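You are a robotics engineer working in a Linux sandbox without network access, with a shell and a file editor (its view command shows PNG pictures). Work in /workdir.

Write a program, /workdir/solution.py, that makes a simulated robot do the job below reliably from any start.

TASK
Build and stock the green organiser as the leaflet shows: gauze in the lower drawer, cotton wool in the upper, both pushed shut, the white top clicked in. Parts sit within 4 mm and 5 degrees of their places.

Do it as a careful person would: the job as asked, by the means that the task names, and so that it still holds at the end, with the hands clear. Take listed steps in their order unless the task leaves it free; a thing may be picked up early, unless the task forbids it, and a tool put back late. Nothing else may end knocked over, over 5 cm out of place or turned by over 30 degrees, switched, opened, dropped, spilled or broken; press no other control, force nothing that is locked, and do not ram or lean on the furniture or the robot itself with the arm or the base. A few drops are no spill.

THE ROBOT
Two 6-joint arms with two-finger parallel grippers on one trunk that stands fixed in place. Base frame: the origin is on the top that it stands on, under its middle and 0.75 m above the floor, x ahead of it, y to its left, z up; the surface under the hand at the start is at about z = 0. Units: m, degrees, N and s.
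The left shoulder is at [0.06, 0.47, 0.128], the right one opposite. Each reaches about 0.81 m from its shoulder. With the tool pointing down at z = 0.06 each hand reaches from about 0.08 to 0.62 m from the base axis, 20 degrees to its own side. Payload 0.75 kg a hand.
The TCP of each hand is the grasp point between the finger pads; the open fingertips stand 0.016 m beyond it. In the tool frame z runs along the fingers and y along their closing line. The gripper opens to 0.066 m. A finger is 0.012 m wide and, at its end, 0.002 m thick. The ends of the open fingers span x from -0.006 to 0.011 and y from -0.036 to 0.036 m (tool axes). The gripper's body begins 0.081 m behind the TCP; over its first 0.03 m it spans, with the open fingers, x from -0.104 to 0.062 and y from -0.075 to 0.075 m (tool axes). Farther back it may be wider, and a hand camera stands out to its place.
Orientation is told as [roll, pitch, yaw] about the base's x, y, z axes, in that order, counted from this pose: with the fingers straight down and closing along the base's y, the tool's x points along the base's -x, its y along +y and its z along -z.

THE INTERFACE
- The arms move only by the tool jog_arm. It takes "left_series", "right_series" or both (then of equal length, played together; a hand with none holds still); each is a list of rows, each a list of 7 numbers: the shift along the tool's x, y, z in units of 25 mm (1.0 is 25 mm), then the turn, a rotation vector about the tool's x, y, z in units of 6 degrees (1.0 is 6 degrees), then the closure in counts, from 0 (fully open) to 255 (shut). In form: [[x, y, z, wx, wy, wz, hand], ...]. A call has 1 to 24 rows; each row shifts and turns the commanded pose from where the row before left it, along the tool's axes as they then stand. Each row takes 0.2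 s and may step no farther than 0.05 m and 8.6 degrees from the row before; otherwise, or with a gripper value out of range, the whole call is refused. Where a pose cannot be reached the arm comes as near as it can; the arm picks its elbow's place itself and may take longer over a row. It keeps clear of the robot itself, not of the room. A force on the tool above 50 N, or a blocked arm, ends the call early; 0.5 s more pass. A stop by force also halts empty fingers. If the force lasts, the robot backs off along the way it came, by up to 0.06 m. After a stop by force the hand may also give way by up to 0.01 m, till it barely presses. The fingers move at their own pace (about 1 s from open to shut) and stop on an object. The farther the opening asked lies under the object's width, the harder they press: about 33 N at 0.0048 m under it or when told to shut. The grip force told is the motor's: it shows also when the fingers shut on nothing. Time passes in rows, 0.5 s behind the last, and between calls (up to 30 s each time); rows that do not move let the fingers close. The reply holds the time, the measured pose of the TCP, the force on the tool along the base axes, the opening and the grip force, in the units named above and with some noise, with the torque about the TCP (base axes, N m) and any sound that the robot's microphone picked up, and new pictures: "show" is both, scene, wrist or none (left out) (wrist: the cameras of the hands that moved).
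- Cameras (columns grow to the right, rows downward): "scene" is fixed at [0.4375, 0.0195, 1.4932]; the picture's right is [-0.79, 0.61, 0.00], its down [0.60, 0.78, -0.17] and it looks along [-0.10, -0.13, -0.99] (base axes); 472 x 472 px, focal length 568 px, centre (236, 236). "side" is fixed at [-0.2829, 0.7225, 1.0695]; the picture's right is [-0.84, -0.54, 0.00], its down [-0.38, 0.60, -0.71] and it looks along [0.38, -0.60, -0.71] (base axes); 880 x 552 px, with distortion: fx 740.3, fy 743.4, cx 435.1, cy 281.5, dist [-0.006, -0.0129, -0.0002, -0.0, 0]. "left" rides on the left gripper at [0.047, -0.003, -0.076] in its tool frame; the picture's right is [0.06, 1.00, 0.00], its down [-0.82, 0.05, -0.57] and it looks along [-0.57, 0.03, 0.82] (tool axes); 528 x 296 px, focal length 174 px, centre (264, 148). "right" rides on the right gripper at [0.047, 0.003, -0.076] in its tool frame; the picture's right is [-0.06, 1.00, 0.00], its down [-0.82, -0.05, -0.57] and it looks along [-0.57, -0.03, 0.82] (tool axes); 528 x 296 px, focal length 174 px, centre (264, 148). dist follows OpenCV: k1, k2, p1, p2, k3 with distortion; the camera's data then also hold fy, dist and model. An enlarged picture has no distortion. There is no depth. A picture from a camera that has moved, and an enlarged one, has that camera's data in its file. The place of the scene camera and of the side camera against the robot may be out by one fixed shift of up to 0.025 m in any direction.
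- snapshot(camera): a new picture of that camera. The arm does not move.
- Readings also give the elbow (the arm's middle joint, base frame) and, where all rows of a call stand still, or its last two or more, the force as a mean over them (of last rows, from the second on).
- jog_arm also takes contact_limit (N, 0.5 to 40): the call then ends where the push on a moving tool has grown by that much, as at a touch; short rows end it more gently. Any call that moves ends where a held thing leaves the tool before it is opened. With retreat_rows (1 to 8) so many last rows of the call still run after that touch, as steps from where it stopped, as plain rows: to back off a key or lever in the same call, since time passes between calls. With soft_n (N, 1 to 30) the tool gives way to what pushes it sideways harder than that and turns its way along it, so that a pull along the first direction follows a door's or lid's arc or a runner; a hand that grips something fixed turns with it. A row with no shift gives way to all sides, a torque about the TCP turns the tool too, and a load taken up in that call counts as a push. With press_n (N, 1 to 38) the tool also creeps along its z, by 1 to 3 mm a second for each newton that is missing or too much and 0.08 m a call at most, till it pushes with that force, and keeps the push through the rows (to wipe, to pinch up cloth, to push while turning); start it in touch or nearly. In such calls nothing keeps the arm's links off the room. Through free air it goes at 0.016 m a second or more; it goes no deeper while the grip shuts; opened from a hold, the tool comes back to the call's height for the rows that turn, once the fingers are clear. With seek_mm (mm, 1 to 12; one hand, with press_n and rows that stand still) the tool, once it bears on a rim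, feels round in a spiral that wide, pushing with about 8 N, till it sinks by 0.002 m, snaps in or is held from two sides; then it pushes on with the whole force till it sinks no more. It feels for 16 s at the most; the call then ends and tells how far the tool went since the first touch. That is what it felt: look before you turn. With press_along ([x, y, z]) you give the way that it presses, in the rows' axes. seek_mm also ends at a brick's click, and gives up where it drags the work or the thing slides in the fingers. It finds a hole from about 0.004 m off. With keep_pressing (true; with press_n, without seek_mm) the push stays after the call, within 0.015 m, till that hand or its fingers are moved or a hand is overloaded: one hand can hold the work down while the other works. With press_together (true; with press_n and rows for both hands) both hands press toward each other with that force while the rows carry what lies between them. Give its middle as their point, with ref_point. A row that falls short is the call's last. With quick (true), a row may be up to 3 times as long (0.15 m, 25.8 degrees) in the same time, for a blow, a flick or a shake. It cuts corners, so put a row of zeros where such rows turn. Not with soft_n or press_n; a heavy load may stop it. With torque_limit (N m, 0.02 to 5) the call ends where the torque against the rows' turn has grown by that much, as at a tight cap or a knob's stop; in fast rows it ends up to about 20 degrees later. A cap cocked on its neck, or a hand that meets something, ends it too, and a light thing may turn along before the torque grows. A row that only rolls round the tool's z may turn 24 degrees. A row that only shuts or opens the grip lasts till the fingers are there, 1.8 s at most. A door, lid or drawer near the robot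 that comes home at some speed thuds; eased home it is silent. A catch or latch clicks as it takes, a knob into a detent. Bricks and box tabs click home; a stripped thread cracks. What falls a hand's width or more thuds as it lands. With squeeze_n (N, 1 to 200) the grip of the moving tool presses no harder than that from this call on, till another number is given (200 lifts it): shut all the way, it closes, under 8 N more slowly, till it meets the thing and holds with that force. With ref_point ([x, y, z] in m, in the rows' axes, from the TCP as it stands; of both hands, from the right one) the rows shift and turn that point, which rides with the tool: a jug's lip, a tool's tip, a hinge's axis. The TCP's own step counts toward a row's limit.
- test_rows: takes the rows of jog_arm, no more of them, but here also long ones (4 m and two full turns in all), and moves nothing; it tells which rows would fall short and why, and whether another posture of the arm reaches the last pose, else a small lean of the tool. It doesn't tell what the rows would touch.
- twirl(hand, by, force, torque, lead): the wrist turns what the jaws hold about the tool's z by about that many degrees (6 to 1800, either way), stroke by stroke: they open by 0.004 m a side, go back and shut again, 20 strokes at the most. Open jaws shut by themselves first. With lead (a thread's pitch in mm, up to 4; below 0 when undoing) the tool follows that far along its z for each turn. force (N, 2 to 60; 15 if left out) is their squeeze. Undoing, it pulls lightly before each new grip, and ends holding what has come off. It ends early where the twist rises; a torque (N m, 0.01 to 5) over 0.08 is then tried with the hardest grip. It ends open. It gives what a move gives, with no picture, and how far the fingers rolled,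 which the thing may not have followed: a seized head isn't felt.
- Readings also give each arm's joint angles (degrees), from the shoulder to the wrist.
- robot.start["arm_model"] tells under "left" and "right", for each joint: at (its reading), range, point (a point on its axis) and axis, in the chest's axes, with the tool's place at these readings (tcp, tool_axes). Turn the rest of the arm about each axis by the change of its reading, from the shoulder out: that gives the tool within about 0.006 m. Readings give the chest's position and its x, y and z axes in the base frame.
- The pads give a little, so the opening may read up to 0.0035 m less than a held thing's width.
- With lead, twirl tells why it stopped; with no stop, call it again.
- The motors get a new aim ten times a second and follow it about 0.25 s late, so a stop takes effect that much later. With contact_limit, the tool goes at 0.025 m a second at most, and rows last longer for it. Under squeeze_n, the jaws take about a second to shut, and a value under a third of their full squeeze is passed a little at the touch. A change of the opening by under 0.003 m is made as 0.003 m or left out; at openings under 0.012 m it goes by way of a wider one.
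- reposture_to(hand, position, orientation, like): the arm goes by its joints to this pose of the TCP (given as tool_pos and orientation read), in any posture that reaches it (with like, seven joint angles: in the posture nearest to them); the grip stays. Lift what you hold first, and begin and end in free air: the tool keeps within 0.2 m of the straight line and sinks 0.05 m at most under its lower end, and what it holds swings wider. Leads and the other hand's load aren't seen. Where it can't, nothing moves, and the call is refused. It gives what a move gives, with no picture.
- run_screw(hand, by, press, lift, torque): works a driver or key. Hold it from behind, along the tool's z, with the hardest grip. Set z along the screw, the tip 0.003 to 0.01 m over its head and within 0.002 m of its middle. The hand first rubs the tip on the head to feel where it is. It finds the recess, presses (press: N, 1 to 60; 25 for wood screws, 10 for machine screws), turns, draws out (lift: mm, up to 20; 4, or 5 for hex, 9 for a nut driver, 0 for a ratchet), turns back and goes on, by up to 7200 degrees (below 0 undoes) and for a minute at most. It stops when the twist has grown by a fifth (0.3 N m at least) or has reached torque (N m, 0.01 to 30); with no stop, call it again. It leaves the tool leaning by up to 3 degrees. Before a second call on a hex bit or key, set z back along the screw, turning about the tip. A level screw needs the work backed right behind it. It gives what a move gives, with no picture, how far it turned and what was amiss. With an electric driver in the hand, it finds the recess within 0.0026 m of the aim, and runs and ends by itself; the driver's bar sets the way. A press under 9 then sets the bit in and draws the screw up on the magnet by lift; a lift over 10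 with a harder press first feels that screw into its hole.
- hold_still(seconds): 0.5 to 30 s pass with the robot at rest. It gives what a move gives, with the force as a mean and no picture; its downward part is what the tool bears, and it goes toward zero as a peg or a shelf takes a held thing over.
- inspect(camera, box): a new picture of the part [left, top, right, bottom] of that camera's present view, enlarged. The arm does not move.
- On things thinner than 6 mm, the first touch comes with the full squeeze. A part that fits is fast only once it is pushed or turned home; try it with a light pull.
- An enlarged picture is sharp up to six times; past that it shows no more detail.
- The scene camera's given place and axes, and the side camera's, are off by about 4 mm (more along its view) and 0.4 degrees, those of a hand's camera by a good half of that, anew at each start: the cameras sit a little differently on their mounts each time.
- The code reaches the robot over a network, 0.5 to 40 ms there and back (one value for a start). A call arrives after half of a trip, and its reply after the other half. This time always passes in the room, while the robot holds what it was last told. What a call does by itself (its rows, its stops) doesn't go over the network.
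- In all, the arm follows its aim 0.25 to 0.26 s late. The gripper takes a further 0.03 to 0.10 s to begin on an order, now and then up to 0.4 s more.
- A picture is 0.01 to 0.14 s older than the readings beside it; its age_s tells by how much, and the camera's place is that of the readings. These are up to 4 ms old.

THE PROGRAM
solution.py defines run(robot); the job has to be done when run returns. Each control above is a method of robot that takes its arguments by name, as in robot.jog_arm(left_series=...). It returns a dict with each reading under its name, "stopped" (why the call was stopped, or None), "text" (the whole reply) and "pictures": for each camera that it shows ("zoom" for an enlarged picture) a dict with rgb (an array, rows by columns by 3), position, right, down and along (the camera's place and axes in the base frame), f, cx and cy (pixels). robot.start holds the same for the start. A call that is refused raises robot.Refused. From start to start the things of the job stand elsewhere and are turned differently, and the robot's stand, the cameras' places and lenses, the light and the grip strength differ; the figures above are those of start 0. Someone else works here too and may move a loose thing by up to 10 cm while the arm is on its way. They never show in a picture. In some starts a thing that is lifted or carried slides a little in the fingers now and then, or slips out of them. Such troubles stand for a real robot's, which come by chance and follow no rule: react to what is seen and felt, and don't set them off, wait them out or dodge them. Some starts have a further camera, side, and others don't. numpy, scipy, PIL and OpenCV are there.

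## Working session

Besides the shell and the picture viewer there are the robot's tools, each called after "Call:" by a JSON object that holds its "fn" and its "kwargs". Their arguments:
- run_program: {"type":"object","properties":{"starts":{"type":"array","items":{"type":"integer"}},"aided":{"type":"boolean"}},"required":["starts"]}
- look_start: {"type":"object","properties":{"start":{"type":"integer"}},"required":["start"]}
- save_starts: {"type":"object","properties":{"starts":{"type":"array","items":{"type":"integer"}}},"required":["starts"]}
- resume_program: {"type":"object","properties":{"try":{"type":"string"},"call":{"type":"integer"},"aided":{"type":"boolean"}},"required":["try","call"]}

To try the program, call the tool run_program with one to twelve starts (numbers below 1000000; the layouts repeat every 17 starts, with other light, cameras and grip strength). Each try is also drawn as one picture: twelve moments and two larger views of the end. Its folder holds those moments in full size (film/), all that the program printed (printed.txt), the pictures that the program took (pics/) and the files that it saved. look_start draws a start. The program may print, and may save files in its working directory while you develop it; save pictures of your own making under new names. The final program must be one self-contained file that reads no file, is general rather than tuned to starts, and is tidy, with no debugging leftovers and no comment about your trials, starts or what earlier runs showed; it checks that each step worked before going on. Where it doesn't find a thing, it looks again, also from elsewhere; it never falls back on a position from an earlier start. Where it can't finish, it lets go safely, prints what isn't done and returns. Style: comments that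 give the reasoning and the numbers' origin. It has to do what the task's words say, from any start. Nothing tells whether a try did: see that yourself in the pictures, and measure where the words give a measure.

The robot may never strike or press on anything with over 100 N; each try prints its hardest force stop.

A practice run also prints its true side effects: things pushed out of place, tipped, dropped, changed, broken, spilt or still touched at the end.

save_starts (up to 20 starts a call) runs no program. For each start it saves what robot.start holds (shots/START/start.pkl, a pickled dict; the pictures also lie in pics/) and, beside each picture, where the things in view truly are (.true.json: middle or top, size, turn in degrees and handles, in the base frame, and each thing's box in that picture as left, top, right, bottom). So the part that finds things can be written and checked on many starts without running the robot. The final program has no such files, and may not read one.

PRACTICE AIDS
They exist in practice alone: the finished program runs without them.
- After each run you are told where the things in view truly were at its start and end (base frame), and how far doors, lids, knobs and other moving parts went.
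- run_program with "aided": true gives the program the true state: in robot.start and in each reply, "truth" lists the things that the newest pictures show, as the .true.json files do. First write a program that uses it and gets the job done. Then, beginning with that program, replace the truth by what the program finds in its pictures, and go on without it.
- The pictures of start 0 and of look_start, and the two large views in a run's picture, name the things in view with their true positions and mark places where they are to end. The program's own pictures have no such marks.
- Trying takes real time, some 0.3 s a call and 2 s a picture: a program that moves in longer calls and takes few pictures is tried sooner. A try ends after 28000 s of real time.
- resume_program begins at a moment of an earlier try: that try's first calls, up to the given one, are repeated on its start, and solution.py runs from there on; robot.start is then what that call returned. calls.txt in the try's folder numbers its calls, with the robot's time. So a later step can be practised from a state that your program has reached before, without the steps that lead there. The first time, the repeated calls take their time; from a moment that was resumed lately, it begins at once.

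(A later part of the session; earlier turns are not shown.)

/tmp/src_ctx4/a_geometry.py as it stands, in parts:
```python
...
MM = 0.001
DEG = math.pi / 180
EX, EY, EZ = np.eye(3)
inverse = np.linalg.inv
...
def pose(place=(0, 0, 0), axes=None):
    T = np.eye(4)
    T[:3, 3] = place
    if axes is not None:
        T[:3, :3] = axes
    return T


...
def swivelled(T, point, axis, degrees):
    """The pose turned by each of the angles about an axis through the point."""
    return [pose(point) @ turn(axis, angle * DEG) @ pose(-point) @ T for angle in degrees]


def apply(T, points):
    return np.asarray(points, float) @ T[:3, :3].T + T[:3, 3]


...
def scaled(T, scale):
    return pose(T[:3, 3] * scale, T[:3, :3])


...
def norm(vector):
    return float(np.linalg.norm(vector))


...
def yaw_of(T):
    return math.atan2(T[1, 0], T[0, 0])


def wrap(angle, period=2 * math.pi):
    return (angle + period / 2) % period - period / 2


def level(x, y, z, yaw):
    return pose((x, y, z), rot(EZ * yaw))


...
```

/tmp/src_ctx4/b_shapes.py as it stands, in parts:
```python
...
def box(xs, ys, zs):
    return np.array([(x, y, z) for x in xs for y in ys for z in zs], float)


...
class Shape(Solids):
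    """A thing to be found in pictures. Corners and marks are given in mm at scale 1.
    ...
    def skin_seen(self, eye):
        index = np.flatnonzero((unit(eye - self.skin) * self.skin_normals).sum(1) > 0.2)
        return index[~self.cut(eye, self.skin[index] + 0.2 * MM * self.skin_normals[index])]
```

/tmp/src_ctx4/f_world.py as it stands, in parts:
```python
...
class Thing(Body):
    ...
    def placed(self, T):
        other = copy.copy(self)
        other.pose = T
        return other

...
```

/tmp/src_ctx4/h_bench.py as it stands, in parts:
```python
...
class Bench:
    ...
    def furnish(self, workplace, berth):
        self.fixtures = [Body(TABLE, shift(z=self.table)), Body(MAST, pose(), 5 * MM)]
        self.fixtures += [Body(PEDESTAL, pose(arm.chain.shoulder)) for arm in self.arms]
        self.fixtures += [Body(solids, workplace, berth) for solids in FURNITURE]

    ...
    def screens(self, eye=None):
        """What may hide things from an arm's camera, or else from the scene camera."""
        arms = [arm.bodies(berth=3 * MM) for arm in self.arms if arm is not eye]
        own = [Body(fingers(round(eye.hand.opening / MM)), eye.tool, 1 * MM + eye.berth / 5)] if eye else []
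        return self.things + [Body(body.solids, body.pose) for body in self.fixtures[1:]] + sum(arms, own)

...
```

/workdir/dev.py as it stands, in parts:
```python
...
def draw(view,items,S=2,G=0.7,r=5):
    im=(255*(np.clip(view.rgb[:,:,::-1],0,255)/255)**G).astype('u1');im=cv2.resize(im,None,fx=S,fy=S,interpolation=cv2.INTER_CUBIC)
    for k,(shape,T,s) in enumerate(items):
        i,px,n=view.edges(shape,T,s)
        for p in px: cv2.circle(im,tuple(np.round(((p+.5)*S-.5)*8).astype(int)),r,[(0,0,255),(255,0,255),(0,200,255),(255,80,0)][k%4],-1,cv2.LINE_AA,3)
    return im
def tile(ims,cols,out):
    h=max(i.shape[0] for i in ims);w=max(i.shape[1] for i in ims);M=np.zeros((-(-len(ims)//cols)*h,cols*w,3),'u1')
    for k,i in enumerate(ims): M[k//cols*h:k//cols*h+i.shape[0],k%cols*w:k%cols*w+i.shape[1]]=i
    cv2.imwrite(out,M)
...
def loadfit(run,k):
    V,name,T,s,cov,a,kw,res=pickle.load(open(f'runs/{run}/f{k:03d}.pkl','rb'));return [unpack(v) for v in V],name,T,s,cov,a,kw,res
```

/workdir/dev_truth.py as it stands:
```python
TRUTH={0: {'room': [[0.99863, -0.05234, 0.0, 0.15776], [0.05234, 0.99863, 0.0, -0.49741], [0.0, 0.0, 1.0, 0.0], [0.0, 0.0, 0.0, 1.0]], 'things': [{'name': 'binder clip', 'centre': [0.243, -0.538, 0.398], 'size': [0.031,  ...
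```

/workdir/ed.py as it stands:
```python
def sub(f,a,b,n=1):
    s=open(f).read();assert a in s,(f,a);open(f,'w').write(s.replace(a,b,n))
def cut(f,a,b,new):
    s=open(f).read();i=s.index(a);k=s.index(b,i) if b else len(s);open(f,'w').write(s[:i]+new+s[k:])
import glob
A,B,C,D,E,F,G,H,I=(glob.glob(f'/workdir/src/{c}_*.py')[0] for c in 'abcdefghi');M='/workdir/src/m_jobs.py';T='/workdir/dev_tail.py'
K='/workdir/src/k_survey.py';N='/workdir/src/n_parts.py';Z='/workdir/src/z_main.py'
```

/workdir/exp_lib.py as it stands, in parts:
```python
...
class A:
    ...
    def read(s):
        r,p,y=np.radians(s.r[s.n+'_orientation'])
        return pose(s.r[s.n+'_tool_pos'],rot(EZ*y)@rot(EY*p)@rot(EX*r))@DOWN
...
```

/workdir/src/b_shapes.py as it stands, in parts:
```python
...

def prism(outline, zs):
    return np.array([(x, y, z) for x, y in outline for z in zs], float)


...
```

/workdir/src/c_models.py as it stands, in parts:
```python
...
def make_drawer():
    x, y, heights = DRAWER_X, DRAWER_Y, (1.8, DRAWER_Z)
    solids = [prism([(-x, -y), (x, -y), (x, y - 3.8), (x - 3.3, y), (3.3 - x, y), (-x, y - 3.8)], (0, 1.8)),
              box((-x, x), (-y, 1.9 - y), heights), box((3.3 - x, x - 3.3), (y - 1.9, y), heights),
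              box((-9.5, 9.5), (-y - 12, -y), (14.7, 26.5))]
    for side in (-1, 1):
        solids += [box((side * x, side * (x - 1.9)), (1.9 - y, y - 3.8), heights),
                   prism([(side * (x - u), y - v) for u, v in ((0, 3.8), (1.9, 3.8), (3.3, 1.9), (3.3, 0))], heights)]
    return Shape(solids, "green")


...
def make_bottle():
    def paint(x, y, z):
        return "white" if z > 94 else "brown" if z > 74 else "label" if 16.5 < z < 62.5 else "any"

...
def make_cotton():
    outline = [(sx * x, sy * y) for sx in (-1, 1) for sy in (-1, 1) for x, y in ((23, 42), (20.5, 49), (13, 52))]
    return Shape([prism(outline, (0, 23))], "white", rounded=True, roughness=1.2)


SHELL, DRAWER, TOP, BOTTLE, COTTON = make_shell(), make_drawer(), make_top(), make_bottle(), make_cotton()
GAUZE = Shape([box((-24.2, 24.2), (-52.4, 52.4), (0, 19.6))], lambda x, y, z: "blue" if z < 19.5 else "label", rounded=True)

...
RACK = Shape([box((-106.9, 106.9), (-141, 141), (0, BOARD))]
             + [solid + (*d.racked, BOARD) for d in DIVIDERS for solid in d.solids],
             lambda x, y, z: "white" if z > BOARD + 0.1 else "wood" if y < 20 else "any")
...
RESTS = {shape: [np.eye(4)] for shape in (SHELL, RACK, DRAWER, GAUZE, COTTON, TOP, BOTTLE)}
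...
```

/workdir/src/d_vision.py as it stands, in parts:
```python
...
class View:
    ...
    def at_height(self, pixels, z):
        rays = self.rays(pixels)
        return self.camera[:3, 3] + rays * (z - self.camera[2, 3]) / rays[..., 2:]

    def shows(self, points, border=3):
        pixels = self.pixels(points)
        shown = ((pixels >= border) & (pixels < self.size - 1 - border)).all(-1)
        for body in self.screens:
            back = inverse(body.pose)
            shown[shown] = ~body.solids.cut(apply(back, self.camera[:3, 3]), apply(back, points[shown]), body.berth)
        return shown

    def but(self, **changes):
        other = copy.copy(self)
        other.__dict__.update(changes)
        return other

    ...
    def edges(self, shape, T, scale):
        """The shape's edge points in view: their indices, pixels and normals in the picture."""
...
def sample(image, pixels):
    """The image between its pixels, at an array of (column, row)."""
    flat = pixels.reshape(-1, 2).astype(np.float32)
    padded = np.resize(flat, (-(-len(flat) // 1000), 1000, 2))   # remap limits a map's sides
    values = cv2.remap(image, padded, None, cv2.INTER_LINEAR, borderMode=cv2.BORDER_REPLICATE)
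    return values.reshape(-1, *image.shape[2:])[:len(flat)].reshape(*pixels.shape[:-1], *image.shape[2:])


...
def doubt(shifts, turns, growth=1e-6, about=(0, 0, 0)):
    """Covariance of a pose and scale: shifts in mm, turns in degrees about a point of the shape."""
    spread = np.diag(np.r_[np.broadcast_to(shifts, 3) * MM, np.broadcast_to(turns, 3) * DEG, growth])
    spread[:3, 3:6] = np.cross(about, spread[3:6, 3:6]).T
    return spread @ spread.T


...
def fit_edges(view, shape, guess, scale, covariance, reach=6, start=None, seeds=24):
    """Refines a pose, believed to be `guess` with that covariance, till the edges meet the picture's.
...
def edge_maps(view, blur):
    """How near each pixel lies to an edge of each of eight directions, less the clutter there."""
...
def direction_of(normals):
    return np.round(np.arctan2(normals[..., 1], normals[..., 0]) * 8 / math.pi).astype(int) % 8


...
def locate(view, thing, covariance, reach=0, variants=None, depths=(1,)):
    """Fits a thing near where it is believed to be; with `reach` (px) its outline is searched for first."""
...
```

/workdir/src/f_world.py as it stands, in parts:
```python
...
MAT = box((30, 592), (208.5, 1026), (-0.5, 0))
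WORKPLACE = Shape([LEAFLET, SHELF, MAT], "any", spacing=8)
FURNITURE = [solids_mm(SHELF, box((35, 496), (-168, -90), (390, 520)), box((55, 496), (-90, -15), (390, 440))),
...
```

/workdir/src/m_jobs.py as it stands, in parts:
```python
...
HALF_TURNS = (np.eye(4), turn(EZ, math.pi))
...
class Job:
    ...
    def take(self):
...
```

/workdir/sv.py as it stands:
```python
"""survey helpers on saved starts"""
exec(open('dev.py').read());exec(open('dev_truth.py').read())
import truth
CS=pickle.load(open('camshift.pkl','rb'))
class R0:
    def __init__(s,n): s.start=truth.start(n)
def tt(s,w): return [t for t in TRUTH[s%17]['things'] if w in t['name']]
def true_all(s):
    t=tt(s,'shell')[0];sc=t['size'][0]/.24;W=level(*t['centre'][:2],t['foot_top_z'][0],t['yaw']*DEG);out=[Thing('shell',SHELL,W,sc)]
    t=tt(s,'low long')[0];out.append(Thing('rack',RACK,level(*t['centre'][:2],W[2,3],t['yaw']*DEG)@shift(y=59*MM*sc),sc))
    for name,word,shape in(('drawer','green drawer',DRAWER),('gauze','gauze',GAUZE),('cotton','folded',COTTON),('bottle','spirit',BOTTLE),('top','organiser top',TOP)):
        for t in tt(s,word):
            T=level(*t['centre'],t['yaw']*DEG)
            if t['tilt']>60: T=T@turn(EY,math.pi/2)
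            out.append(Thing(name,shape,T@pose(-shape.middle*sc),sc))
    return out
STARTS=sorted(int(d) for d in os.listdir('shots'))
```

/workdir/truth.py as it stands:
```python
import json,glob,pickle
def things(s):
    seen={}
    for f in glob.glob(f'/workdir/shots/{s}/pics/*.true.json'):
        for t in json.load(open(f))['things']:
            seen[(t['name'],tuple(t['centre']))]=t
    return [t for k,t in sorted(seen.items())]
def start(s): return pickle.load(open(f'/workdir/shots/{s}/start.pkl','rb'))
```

```bash
cd /workdir && cat > src/k_survey.py <<'E'


# --------------------------------------------------------------------------------------
# Finding things with the scene camera
# --------------------------------------------------------------------------------------

def colour_maps(view):
    """How well each pixel fits each colour that the models name, from 0 to 1."""
    def ramp(values, no, yes):
        return np.clip((values - no) / (yes - no), 0, 1)

    log = np.log(view.smooth + 5)
    light = log.mean(-1)
    red, green, blue = np.moveaxis(log - np.median(log - light[..., None], axis=(0, 1)), -1, 0)   # most of the room is grey
    light = light - np.percentile(light, 97)                                                      # and the leaflet is white
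    green, warm = green - (red + blue) / 2, red - blue
    grey, blue = ramp(green, 0.14, 0.07) * ramp(abs(warm - 0.03), 0.3, 0.14), ramp(warm + green.clip(0), -0.2, -0.45)
    white = grey * ramp(light, -0.9, -0.5)
    return {"green": ramp(green, 0.08, 0.17), "knob": ramp(green, 0.06, 0.15), "white": white, "bright": grey * ramp(light, -0.4, -0.15),
            "black": ramp(light, -0.6, -1.0), "wood": ramp(warm, 0.15, 0.33), "brown": ramp(warm, 0.08, 0.25) * ramp(light, -0.75, -1.1),
            "label": np.maximum(white, blue) * ndimage.maximum_filter(ndimage.uniform_filter(blue, 4), 31)}


class Overview:
    """The scene camera's whole picture, as maps that speak for (above 0) or against an edge or a colour.
    They say nothing where a known body hides the given height."""

    PAD = 300

    def __init__(self, view, height):
        self.view, self.colours = view, colour_maps(view)
        cells = np.dstack(np.meshgrid(*(np.arange(1.5, side, 4) for side in view.size)))
        self.clear = cv2.resize(view.shows(view.at_height(cells, height), 0).astype(np.float32), tuple(view.size))
        maps = np.dstack([2.5 * edge_maps(view, 1.6) - 0.2, np.dstack(list(self.colours.values())) - 0.5]) * self.clear[..., None]
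        self.maps = np.pad(maps, [(self.PAD, self.PAD)] * 2 + [(0, 0)])
        self.wide = view.but(centre=view.centre + self.PAD, size=view.size + 2 * self.PAD, screens=[])

    def slide(self, shape, T, scale, reach):
        """The best likeness of the shape when slid by up to `reach` px, and the pose that has it."""
        def some(index, count):
            return index[::len(index) // count + 1]

        index, pixels, normals = self.wide.edges(shape, T, scale)
        sharp = some(np.flatnonzero(shape.weight[index] > 0.5), 150)
        groups = [(pixels[sharp], direction_of(normals[sharp]))]
        skin = shape.skin_seen(apply(inverse(T), self.view.camera[:3, 3]) / scale)
        for channel, name in enumerate(self.colours, 8):
            index = some(skin[shape.colours[skin] == name], 60)
            groups += [(self.wide.pixels(apply(T, shape.skin[index] * scale)), channel)] * (len(index) > 0)
        steps = np.arange(-reach, reach + 1, 1 if reach < 20 else 2)
        slides, strides = np.dstack(np.meshgrid(steps, steps)).reshape(-1, 2), np.array([1, self.maps.shape[1]]) * self.maps.shape[2]
        edges, *colours = [self.maps.take((slides @ strides)[:, None] + pixels.round().astype(int) @ strides + channels, mode="clip").mean(1)
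                           for pixels, channels in groups]
        likeness = edges + np.mean(colours, axis=0)
        middle = apply(T, shape.middle * scale)
        return likeness.max(), pose(self.view.at_height(self.view.pixels(middle) + slides[likeness.argmax()], middle[2]) - middle) @ T

    def spot(self, shape, scale, table, keep=3):
        """The likeliest poses of a shape that rests anywhere on the table."""
        view, radius = self.view, norm((shape.high - shape.low)[:2]) / 2
        reach = math.ceil(0.085 * view.f / (view.camera[2, 3] - table))
        hints = [ndimage.uniform_filter(self.colours[name] * self.clear, 2 + round(radius / 0.008)) for name in set(shape.colours) - {"any"}]
        hint = ndimage.maximum_filter(hints, (1, 3 * reach, 3 * reach)).min(0)
        anchors = box(np.arange(0, 0.65, 0.12), np.arange(-0.6, 0.65, 0.12), (table,))
        hinted = sample(hint, view.pixels(anchors))
        found = []
        for anchor, rest in itertools.product(anchors[hinted > 0.5 * hinted.max()], RESTS[shape]):
            count = math.ceil(np.ptp(apply(rest, shape.corners)[:, :2], axis=0).max() / 0.008)   # no corner is missed by over 3 px
            found += [self.slide(shape, level(*anchor, k * math.pi / count) @ scaled(rest, scale), scale, reach) for k in range(2 * count)]
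        chosen = []
        for likeness, T in sorted(found, key=lambda item: -item[0]):
            if len(chosen) < keep and all(np.abs(apply(T, shape.bounds) - apply(other, shape.bounds)).max() > 0.05 for _, other in chosen):
                chosen.append(self.slide(shape, T, scale, 3))
        return chosen
E
cat > p.py <<'E'
from ed import *
sub(C,'''    return Shape(solids, "green")
''','''    return Shape(solids, lambda u, v, w: "knob" if v < -y - 4 else "green")
''')
sub(C,'''"white" if z > 94 else "brown" if z > 74 else "label" if 16.5 < z < 62.5 else "any"''','''"bright" if z > 96 else "brown" if z > 66 else "any"''')
sub(C,'(0, 23))], "white"','(0, 23))], "bright"')
sub(C,'lambda x, y, z: "blue" if z < 19.5 else "label"','"label"')
sub(F,'"any", spacing=8','lambda x, y, z: "black" if z < 1 else "white", spacing=8')
E
python3 p.py; cat > an19.py <<'E'
exec(open('sv.py').read())
for s in map(int,sys.argv[1:]):
    b=Bench(R0(s));TT=true_all(s);b.things=TT[:1];b.table=TT[0].pose[2,3];room=np.array(TRUTH[s%17]['room']);b.furnish(room,0)
    for a in b.arms: a.berth=.008
    v=b.lenses['scene'];v.screens=b.screens()
    f=locate(v,b.things[0],doubt(20,.4),14,None,(.98,1,1.02));v.camera=pose(b.things[0].pose[:3,3]-f.pose[:3,3])@v.camera
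    b.things=[];out=[];t0=time.time()
    for t in TT:
        v.screens=b.screens();o=Overview(v,b.table+(.001 if t.shape is DRAWER else .014));c=o.spot(t.shape,t.scale,b.table+.004)
        if t.shape is DRAWER: t=min([u for u in TT if u.shape is DRAWER and u not in b.things],key=lambda u:norm(u.centre-c[0][1][:3,3]))
        per={DRAWER:360,SHELL:360,RACK:360,BOTTLE:1}.get(t.shape,180)
        good=[norm((t.placed(T).centre-t.centre)[:2])<.015 and abs(wrap((yaw_of(T)-yaw_of(t.pose))/DEG,per))<12 for _,T in c]
        vis=v.shows(apply(t.pose,t.shape.skin*t.scale)).mean()
        out.append(f"{t.name[:3]}{'' if vis>.9 else '(%.1f)'%vis} "+','.join(f"{l*100:.0f}{'' if g else 'x'}" for (l,T),g in zip(c,good)))
        b.things.append(t)
    print(s,' | '.join(out),f'{time.time()-t0:.0f}s',flush=True)
E
(OMP_NUM_THREADS=1 python3 an19.py 17 18 19 20 21 22 23 24 25 > /tmp/o1 2>&1 &  OMP_NUM_THREADS=1 python3 an19.py 26 27 28 29 30 31 32 33 2 > /tmp/o2 2>&1; wait); cat /tmp/o1 /tmp/o2 | cut -c1-220
```

```text
17 she(0.6) 83,73x,59x | rac(0.9) 122,67x,63x | dra 156,130x,80x | dra(0.4) 80,58x,57x | gau(0.0) 63x,64x,57x | cot 177,177,43x | bot 130,22x,23x | top(0.1) 96x,96x,85x 36s
18 she 129,85x,50x | rac 117,100x,116x | dra 192,149x,151x | dra 151x,149,72x | gau 196,197,40x | cot 153,153,90x | bot(0.1) 51x,48x,44x | top(0.6) 118,119,74x 43s
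19 she 107,87x,55x | rac(0.7) 96,53x,39x | dra 130,125x,104x | dra 125,102x,60x | gau 148,141,104x | cot 198,197,108x | bot(0.0) 35x,38x,30x | top 124,125,116x 44s
20 she(0.5) 69,63x,48x | rac(0.9) 124,79x,52x | dra 178,142x,106x | dra(0.5) 106x,99,93x | gau(0.2) 54,51,47x | cot 172,167,104x | bot 122,118,38x | top(0.3) 106x,109x,94x 59s
21 she(0.8) 95,68x,50x | rac 56,17x,19x | dra 125,126x,114x | dra(0.8) 126,114x,66x | gau 200,201,62x | cot(0.1) 86x,84x,93x | bot 112,54x,23x | top(0.8) 161,155,104x 37s
22 she(0.5) 70,56x,40x | rac(0.6) 99,60x,55x | dra 143,139x,119x | dra 139,115x,77x | gau(0.0) 38x,37x,34x | cot 168,169,84x | bot(0.0) 35x,37x,33x | top(0.0) 95x,92x,77x 36s
23 she(0.4) 70,51x,48x | rac(0.4) 70,43x,41x | dra(0.6) 111,112x,89x | dra(0.7) 112,83x,68x | gau 193,184,44x | cot(0.4) 92x,93x,85x | bot(0.6) 41x,38x,42x | top(0.2) 95x,92x,94x 36s
24 she 119,91x,80x | rac 120,66x,65x | dra 143,138x,139x | dra 137x,140,114x | gau 195,190,29x | cot 173,178,103x | bot 98,41x,30x | top(0.5) 109x,121x,106x 43s
25 she 116,83x,63x | rac(0.9) 119,68x,55x | dra 144,139x,117x | dra 139,117x,55x | gau 170,166,80x | cot 165,168,86x | bot 93,76,35x | top(0.1) 90x,91x,80x 37s
26 she(0.8) 93,80x,67x | rac(0.9) 123,71x,56x | dra 197,164x,82x | dra(0.2) 51x,59x,50x | gau(0.2) 81x,80x,65x | cot 192,186,92x | bot(0.0) 37x,32x,29x | top(0.1) 100x,98x,93x 34s
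27 she(0.7) 72,56x,51x | rac(0.5) 59,39x,27x | dra 199x,205,136x | dra(0.8) 136,109x,78x | gau(0.0) 46x,45x,28x | cot(0.0) 98x,100x,98x | bot 110,41x,37x | top(0.7) 105,99,95x 44s
28 she(0.5) 63x,58,44x | rac(0.7) 98,59x,22x | dra(0.5) 101,79x,72x | dra(0.3) 63x,49x,49x | gau(0.8) 132,128,84x | cot 173,174,101x | bot 112,20x,40x | top(0.1) 114x,113x,92x 31s
29 she(0.4) 47,41x,36x | rac(0.3) 46,27x,19x | dra 147,139x,76x | dra(0.2) 55x,51x,48x | gau(0.8) 139,138,103x | cot 196,195,106x | bot 101,51x,39x | top 142,140,110x 36s
30 she(0.4) 53,53x,50x | rac(0.5) 75,44x,34x | dra 160x,138,78x | dra(0.4) 63x,58x,49 | gau(0.0) 41x,43x,41x | cot(0.7) 128,128,85x | bot 132,51x,42x | top(0.2) 92x,97x,89x 41s
31 she 117,93x,74x | rac(0.8) 99,61x,54x | dra 153,153x,119x | dra 119,115x,64x | gau 178,176,108x | cot 164,165,101x | bot 71,69,35x | top(0.4) 115x,112x,111x 36s
32 she 113,92x,74x | rac(0.7) 84,57x,56x | dra 169,155x,123x | dra 155,133x,63x | gau 115,113,58x | cot 121,127,107x | bot 81,78,47x | top(0.7) 141x,138x,137x 34s
33 she 113,66x,56x | rac 123,68x,59x | dra 179,156x,134x | dra 156,119x,56x | gau 131,131,72x | cot 159,156,105x | bot 107,33x,33x | top(0.4) 129x,132x,108x 40s
2 she 141,116x,91x | rac(0.5) 82,54x,34x | dra 142,130x,101x | dra 130,101x,67x | gau 171,166,69x | cot 163,161,109x | bot(0.0) 25x,30x,28x | top 144,146,115x 33s
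```

Call:
{"fn": "save_starts", "kwargs": {"starts": [34,35,37,38,39,40,41,42,43,44,45,46,47,48,49,50,52,55,58,63]}}

```text
shots/34: start.pkl, pics/000_scene.true.json, pics/000_right.true.json, pics/000_left.true.json, pics/000_side.true.json
shots/35: start.pkl, pics/000_scene.true.json, pics/000_right.true.json, pics/000_left.true.json, pics/000_side.true.json
shots/37: start.pkl, pics/000_scene.true.json, pics/000_right.true.json, pics/000_left.true.json, pics/000_side.true.json
shots/38: start.pkl, pics/000_scene.true.json, pics/000_right.true.json, pics/000_left.true.json, pics/000_side.true.json
shots/39: start.pkl, pics/000_scene.true.json, pics/000_right.true.json, pics/000_left.true.json, pics/000_side.true.json
shots/40: start.pkl, pics/000_scene.true.json, pics/000_right.true.json, pics/000_left.true.json, pics/000_side.true.json
shots/41: start.pkl, pics/000_scene.true.json, pics/000_right.true.json, pics/000_left.true.json, pics/000_side.true.json
shots/42: start.pkl, pics/000_scene.true.json, pics/000_right.true.json, pics/000_left.true.json, pics/000_side.true.json
shots/43: start.pkl, pics/000_scene.true.json, pics/000_right.true.json, pics/000_left.true.json, pics/000_side.true.json
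shots/44: start.pkl, pics/000_scene.true.json, pics/000_right.true.json, pics/000_left.true.json, pics/000_side.true.json
shots/45: start.pkl, pics/000_scene.true.json, pics/000_right.true.json, pics/000_left.true.json, pics/000_side.true.json
shots/46: start.pkl, pics/000_scene.true.json, pics/000_right.true.json, pics/000_left.true.json, pics/000_side.true.json
shots/47: start.pkl, pics/000_scene.true.json, pics/000_right.true.json, pics/000_left.true.json, pics/000_side.true.json
shots/48: start.pkl, pics/000_scene.true.json, pics/000_right.true.json, pics/000_left.true.json, pics/000_side.true.json
shots/49: start.pkl, pics/000_scene.true.json, pics/000_right.true.json, pics/000_left.true.json, pics/000_side.true.json
shots/50: start.pkl, pics/000_scene.true.json, pics/000_right.true.json, pics/000_left.true.json, pics/000_side.true.json
shots/52: start.pkl, pics/000_scene.true.json, pics/000_right.true.json, pics/000_left.true.json, pics/000_side.true.json
shots/55: start.pkl, pics/000_scene.true.json, pics/000_right.true.json, pics/000_left.true.json, pics/000_side.true.json
shots/58: start.pkl, pics/000_scene.true.json, pics/000_right.true.json, pics/000_left.true.json, pics/000_side.true.json
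shots/63: start.pkl, pics/000_scene.true.json, pics/000_right.true.json, pics/000_left.true.json, pics/000_side.true.json
```

```bash
cd /workdir && cat > p.py <<'E'
from ed import *
cut(K,"        maps = np.dstack([2.5",None,'''        edges = edge_maps(view, 1.6).clip(0, CAP) / CAP
        maps = (np.dstack([edges, *self.colours.values()]) - 0.5) * self.clear[..., None]
        self.maps = np.pad(np.moveaxis(maps, -1, 0), [(0, 0)] + [(self.PAD, self.PAD)] * 2).copy()
        self.wide = view.but(centre=view.centre + self.PAD, size=view.size + 2 * self.PAD, screens=[])

    def slide(self, shape, T, scale, shifts):
        """The best likeness (-1 to 1) of the shape at any of the shifts from a pose, and the pose that has it."""
        def some(index, count):
            return index[::len(index) // count + 1]

        index, pixels, normals = self.wide.edges(shape, T, scale)
        sharp = some(np.flatnonzero(shape.weight[index] > 0.5), 150)
        groups = [(pixels[sharp], direction_of(normals[sharp]))]
        skin = shape.skin_seen(apply(inverse(T), self.view.camera[:3, 3]) / scale)
        for channel, name in enumerate(self.colours, 8):
            index = some(skin[shape.colours[skin] == name], 60)
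            groups += [(self.wide.pixels(apply(T, shape.skin[index] * scale)), channel)] * (len(index) > 0)
        middle, strides = apply(T, shape.middle * scale), (1, self.maps.shape[2])
        slides = (self.view.pixels(middle + shifts) - self.view.pixels(middle)).round().astype(int) @ strides
        edges, *colours = [self.maps[channels:].take(slides[:, None] + pixels.round().astype(int) @ strides, mode="clip").mean(1) if np.isscalar(channels) else
                           self.maps.take(slides[:, None] + pixels.round().astype(int) @ strides + channels * self.maps[0].size, mode="clip").mean(1)
                           for pixels, channels in groups]
        likeness = edges + (np.mean(colours, axis=0) + np.min(colours, axis=0)) / 2
        self.parts = [x[likeness.argmax()] for x in (edges, *colours)]
        return likeness.max(), pose(shifts[likeness.argmax()]) @ T

    def spot(self, shape, scale, table, keep=3):
        """The likeliest poses of a shape that rests anywhere on the table."""
        view = self.view
        size = round(norm(shape.high - shape.low) * view.f / view.camera[2, 3])
        places = grid((-0.03, 0.68), (-0.65, 0.62), 6 * MM) + table * EZ
        hint = np.min([ndimage.maximum_filter(ndimage.uniform_filter(self.colours[name] * self.clear, size // 8), size // 2)
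                       for name in set(shape.colours) - {"any"}], axis=0)
        hint = sample(hint, view.pixels(places + shape.middle[2] * EZ))
        places = places[hint >= 0.5 * hint.max()]
        patches = (places[:, :2] // 0.24) @ (1, 100)   # within a patch the shape looks much the same
        found = []
        for patch, rest in itertools.product(np.unique(patches), RESTS[shape]):
            anchor = places[patches == patch].mean(0)
            count = math.ceil(np.ptp(apply(rest, shape.corners)[:, :2], axis=0).max() / (9 * MM))   # misses no corner by over 7 mm
            found += [self.slide(shape, level(*anchor, k * math.pi / count) @ scaled(rest, scale), scale, places[patches == patch] - anchor)
                      for k in range(2 * count)]
        chosen = []
        for _, T in sorted(found, key=lambda item: -item[0]):
            if len(chosen) < 3 * keep and all(np.abs(apply(T, shape.bounds) - apply(other, shape.bounds)).max() > 0.04 for other in chosen):
                chosen.append(T)
        near = grid((-6 * MM, 6 * MM), (-6 * MM, 6 * MM), 2 * MM)
        refined = [max((self.slide(shape, turned, scale, near) for turned in swivelled(T, apply(T, shape.middle * scale), EZ, (-4, -2, 0, 2, 4))), key=lambda item: item[0]) for T in chosen]
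        return sorted(refined, key=lambda item: -item[0])[:keep]
CAP = 0.4
''')
sub(A,'''def prism(''','''def grid(xs, ys, step):
    return box(*(np.arange(low, high + step / 2, step) for low, high in (xs, ys)), (0,))


def prism(''')
E
python3 p.py; cat > par.sh <<'E'
#!/bin/bash
# par.sh script args... : runs halves in parallel
s=$1; shift; a=("$@"); h=$(( (${#a[@]}+1)/2 ))
export OMP_NUM_THREADS=1 OPENBLAS_NUM_THREADS=1
timeout -s INT ${T:-550} python3 $s "${a[@]:0:$h}" > /tmp/o1 2>&1 &
timeout -s INT ${T:-550} python3 $s "${a[@]:$h}" > /tmp/o2 2>&1; wait; cat /tmp/o1 /tmp/o2 | cut -c1-${W:-220}
E
chmod +x par.sh; ./par.sh an19.py 18 19 21 24 27 28 29 30 31 32 33 2
```

```text
Traceback (most recent call last):
  File "/workdir/an19.py", line 9, in <module>
    v.screens=b.screens();o=Overview(v,b.table+(.001 if t.shape is DRAWER else .014));c=o.spot(t.shape,t.scale,b.table+.004)
                                                                                        ~~~~~~^^^^^^^^^^^^^^^^^^^^^^^^^^^^^^
  File "/workdir/src/k_survey.py", line 64, in spot
    places = grid((-0.03, 0.68), (-0.65, 0.62), 6 * MM) + table * EZ
             ^^^^
NameError: name 'grid' is not defined
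Traceback (most recent call last):
  File "/workdir/an19.py", line 9, in <module>
    v.screens=b.screens();o=Overview(v,b.table+(.001 if t.shape is DRAWER else .014));c=o.spot(t.shape,t.scale,b.table+.004)
                                                                                        ~~~~~~^^^^^^^^^^^^^^^^^^^^^^^^^^^^^^
  File "/workdir/src/k_survey.py", line 64, in spot
    places = grid((-0.03, 0.68), (-0.65, 0.62), 6 * MM) + table * EZ
             ^^^^
NameError: name 'grid' is not definedTraceback (most recent call last):
  File "/workdir/p.py", line 53, in <module>
    sub(A,'''def prism(''','''def grid(xs, ys, step):
    ~~~^^^^^^^^^^^^^^^^^^^^^^^^^^^^^^^^^^^^^^^^^^^^^^
        return box(*(np.arange(low, high + step / 2, step) for low, high in (xs, ys)), (0,))
        ^^^^^^^^^^^^^^^^^^^^^^^^^^^^^^^^^^^^^^^^^^^^^^^^^^^^^^^^^^^^^^^^^^^^^^^^^^^^^^^^^^^^
    
    
    
    
    def prism(''')
    ^^^^^^^^^^^^^^
  File "/workdir/ed.py", line 2, in sub
    s=open(f).read();assert a in s,(f,a);open(f,'w').write(s.replace(a,b,n))
                            ^^^^^^
AssertionError: ('/workdir/src/a_geometry.py', 'def prism(')
```

```bash
cd /workdir && python3 - <<'E'
from ed import *
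sub(B,'''def prism(''','''def grid(xs, ys, step):
    return box(*(np.arange(low, high + step / 2, step) for low, high in (xs, ys)), (0,))


def prism(''')
E
./par.sh an19.py 18 19 21 24 27 28 29 30 31 32 33 2
```

```text
18 she 68,50,45x | rac 55,36x,24 | dra 94,91x,88x | dra 91,88x,56x | gau 89,89,18x | cot 89,87,33x | bot(0.1) 9x,5x,5x | top(0.6) 71,70,34x 11s
19 she 60,46,43x | rac(0.7) 52,29x,14x | dra 72,69x,54x | dra 69,51x,36x | gau 83,75,8x | cot 90,88,45x | bot(0.0) 5x,2x,2x | top 83,82,53x 12s
21 she(0.8) 53,36x,27x | rac 5x,4x,3x | dra 74,68x,63x | dra(0.8) 68,63x,36x | gau 84,82,15x | cot(0.1) 44x,43x,35x | bot 62,60,58 | top(0.8) 67,65,47x 12s
24 she 64,45x,37x | rac 56,37,23x | dra 87,85x,83x | dra 85,83x,52x | gau 82,82,44x | cot 86,84,38x | bot 50,43,-12x | top(0.5) 53x,52x,50x 14s
27 she(0.7) 32,25x,25x | rac(0.5) 29,27,22x | dra 90,87x,68x | dra(0.8) 68,49,41x | gau(0.0) 1x,0x,0x | cot(0.0) 41x,41x,39x | bot 56,54,3x | top(0.7) 64,63,43x 10s
28 she(0.5) 32,27x,26x | rac(0.7) 27x,6x,6x | dra(0.5) 45,31x,30x | dra(0.3) 31x,29x,18x | gau(0.8) 68,64,35x | cot 83,82,37x | bot 62,62,56 | top(0.1) 51x,51x,41x 11s
29 she(0.4) 27,22x,19x | rac(0.3) 7x,6x,3x | dra 87,76x,33x | dra(0.2) 29x,25x,21x | gau(0.8) 64,62,48x | cot 81,78,40x | bot 37,34,5x | top 87,86,53x 11s
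30 she(0.4) 31,25x,25x | rac(0.5) 36,9x,8x | dra 83x,79,36x | dra(0.4) 38x,24x,24x | gau(0.0) 4x,-2x,-7x | cot(0.7) 68,65,36x | bot 64,64,-23x | top(0.2) 36x,36x,35x 12s
31 she 60,46x,35x | rac(0.8) 57,41,32x | dra 86,85x,74x | dra 74,71x,27x | gau 86,81,32x | cot 91,90,39x | bot 19,19,16 | top(0.4) 53x,52x,51x 13s
32 she 57,42x,41x | rac(0.7) 38,22x,21x | dra 86,85x,62x | dra 87,59x,42x | gau 59,57,38x | cot 75,67,42x | bot 43,41,-4x | top(0.7) 75,73,53x 13s
33 she 61,39x,35x | rac 71,25x,13x | dra 89,88x,68x | dra 88,68x,26x | gau 82,77,17x | cot 97,95,39x | bot 60,58,53 | top(0.4) 55x,55x,44x 12s
2 she 67,52x,48x | rac(0.5) 37,21x,10x | dra 82,80x,64x | dra 80,60x,35x | gau 80,75,17x | cot 79,77,43x | bot(0.0) 1x,-0x,-0x | top 85,83,54x 11s
```

```bash
cd /workdir && cat > an18.py <<'E'
exec(open('sv.py').read())
for run in ['014_start0','014_start3','016_start12','016_start13','017_start12','017_start13']:
    for f in sorted(glob.glob(f'runs/{run}/f0*.pkl'))[:22]:
        V,name,T,s,cov,a,kw,res=loadfit(run,int(f[-7:-4]))
        if name.startswith('drawer') and a and a[0]==50:
            r=[fit_edges(V[0],DRAWER,res@F,s,doubt(2,1),4) for F in HALF_TURNS]
            print(run,f[-7:-4],[(round(x.match,2),round(x.evidence,1)) for x in r],apply(inverse(res),V[0].camera[:3,3])*1e3)
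ims=[]
for s,k in((21,1),(28,1),(30,2),(31,6)):
    b=Bench(R0(s));TT=true_all(s);b.things=TT[:1];b.table=TT[0].pose[2,3];room=np.array(TRUTH[s%17]['room']);b.furnish(room,0)
    v=b.lenses['scene'];v.screens=b.screens()
    f=locate(v,b.things[0],doubt(20,.4),14,None,(.98,1,1.02));v.camera=pose(b.things[0].pose[:3,3]-f.pose[:3,3])@v.camera
    o=Overview(v,b.table+.014);t=TT[k];l,T=o.slide(t.shape,t.pose,t.scale,grid((-.008,.008),(-.008,.008),.002));print(s,t.name,l,np.array(o.parts))
    p=(v.pixels(t.centre)*3).astype(int)+250
    for it in([],[(t.shape,T,t.scale)]): ims.append(np.pad(draw(v,it,3),((250,250),(250,250),(0,0)))[p[1]-200:p[1]+200,p[0]-200:p[0]+200])
tile(ims,4,'v/a.png')
E
python3 an18.py
```

```text
016_start12 002 [(np.float64(0.8), np.float64(179.0)), (np.float64(0.74), np.float64(162.3))] [-53.53  68.18 202.31]
016_start12 003 [(np.float64(0.73), np.float64(162.6)), (np.float64(0.7), np.float64(153.7))] [ 44.62 -64.72 216.73]
016_start13 002 [(np.float64(0.84), np.float64(168.2)), (np.float64(0.72), np.float64(147.8))] [-17.73 120.22 180.5 ]
016_start13 003 [(np.float64(0.84), np.float64(177.7)), (np.float64(0.82), np.float64(154.7))] [  -9.48 -126.5   168.29]
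017_start12 002 [(np.float64(0.8), np.float64(178.7)), (np.float64(0.74), np.float64(163.1))] [-52.79  68.48 201.88]
017_start12 003 [(np.float64(0.71), np.float64(156.9)), (np.float64(0.69), np.float64(148.1))] [ 44.88 -66.48 215.9 ]
017_start13 002 [(np.float64(0.84), np.float64(168.6)), (np.float64(0.72), np.float64(147.4))] [-17.31 121.04 179.8 ]
017_start13 003 [(np.float64(0.83), np.float64(176.5)), (np.float64(0.81), np.float64(152.7))] [  -9.67 -127.02  168.72]
21 rack -0.036066514 [ 0.01 -0.16  0.3 ]
28 rack 0.44617704 [0.18 0.21 0.44]
30 drawer 0.7839356 [0.34 0.44 0.46]
31 bottle 0.18492746 [ 0.16  0.47 -0.12]
```

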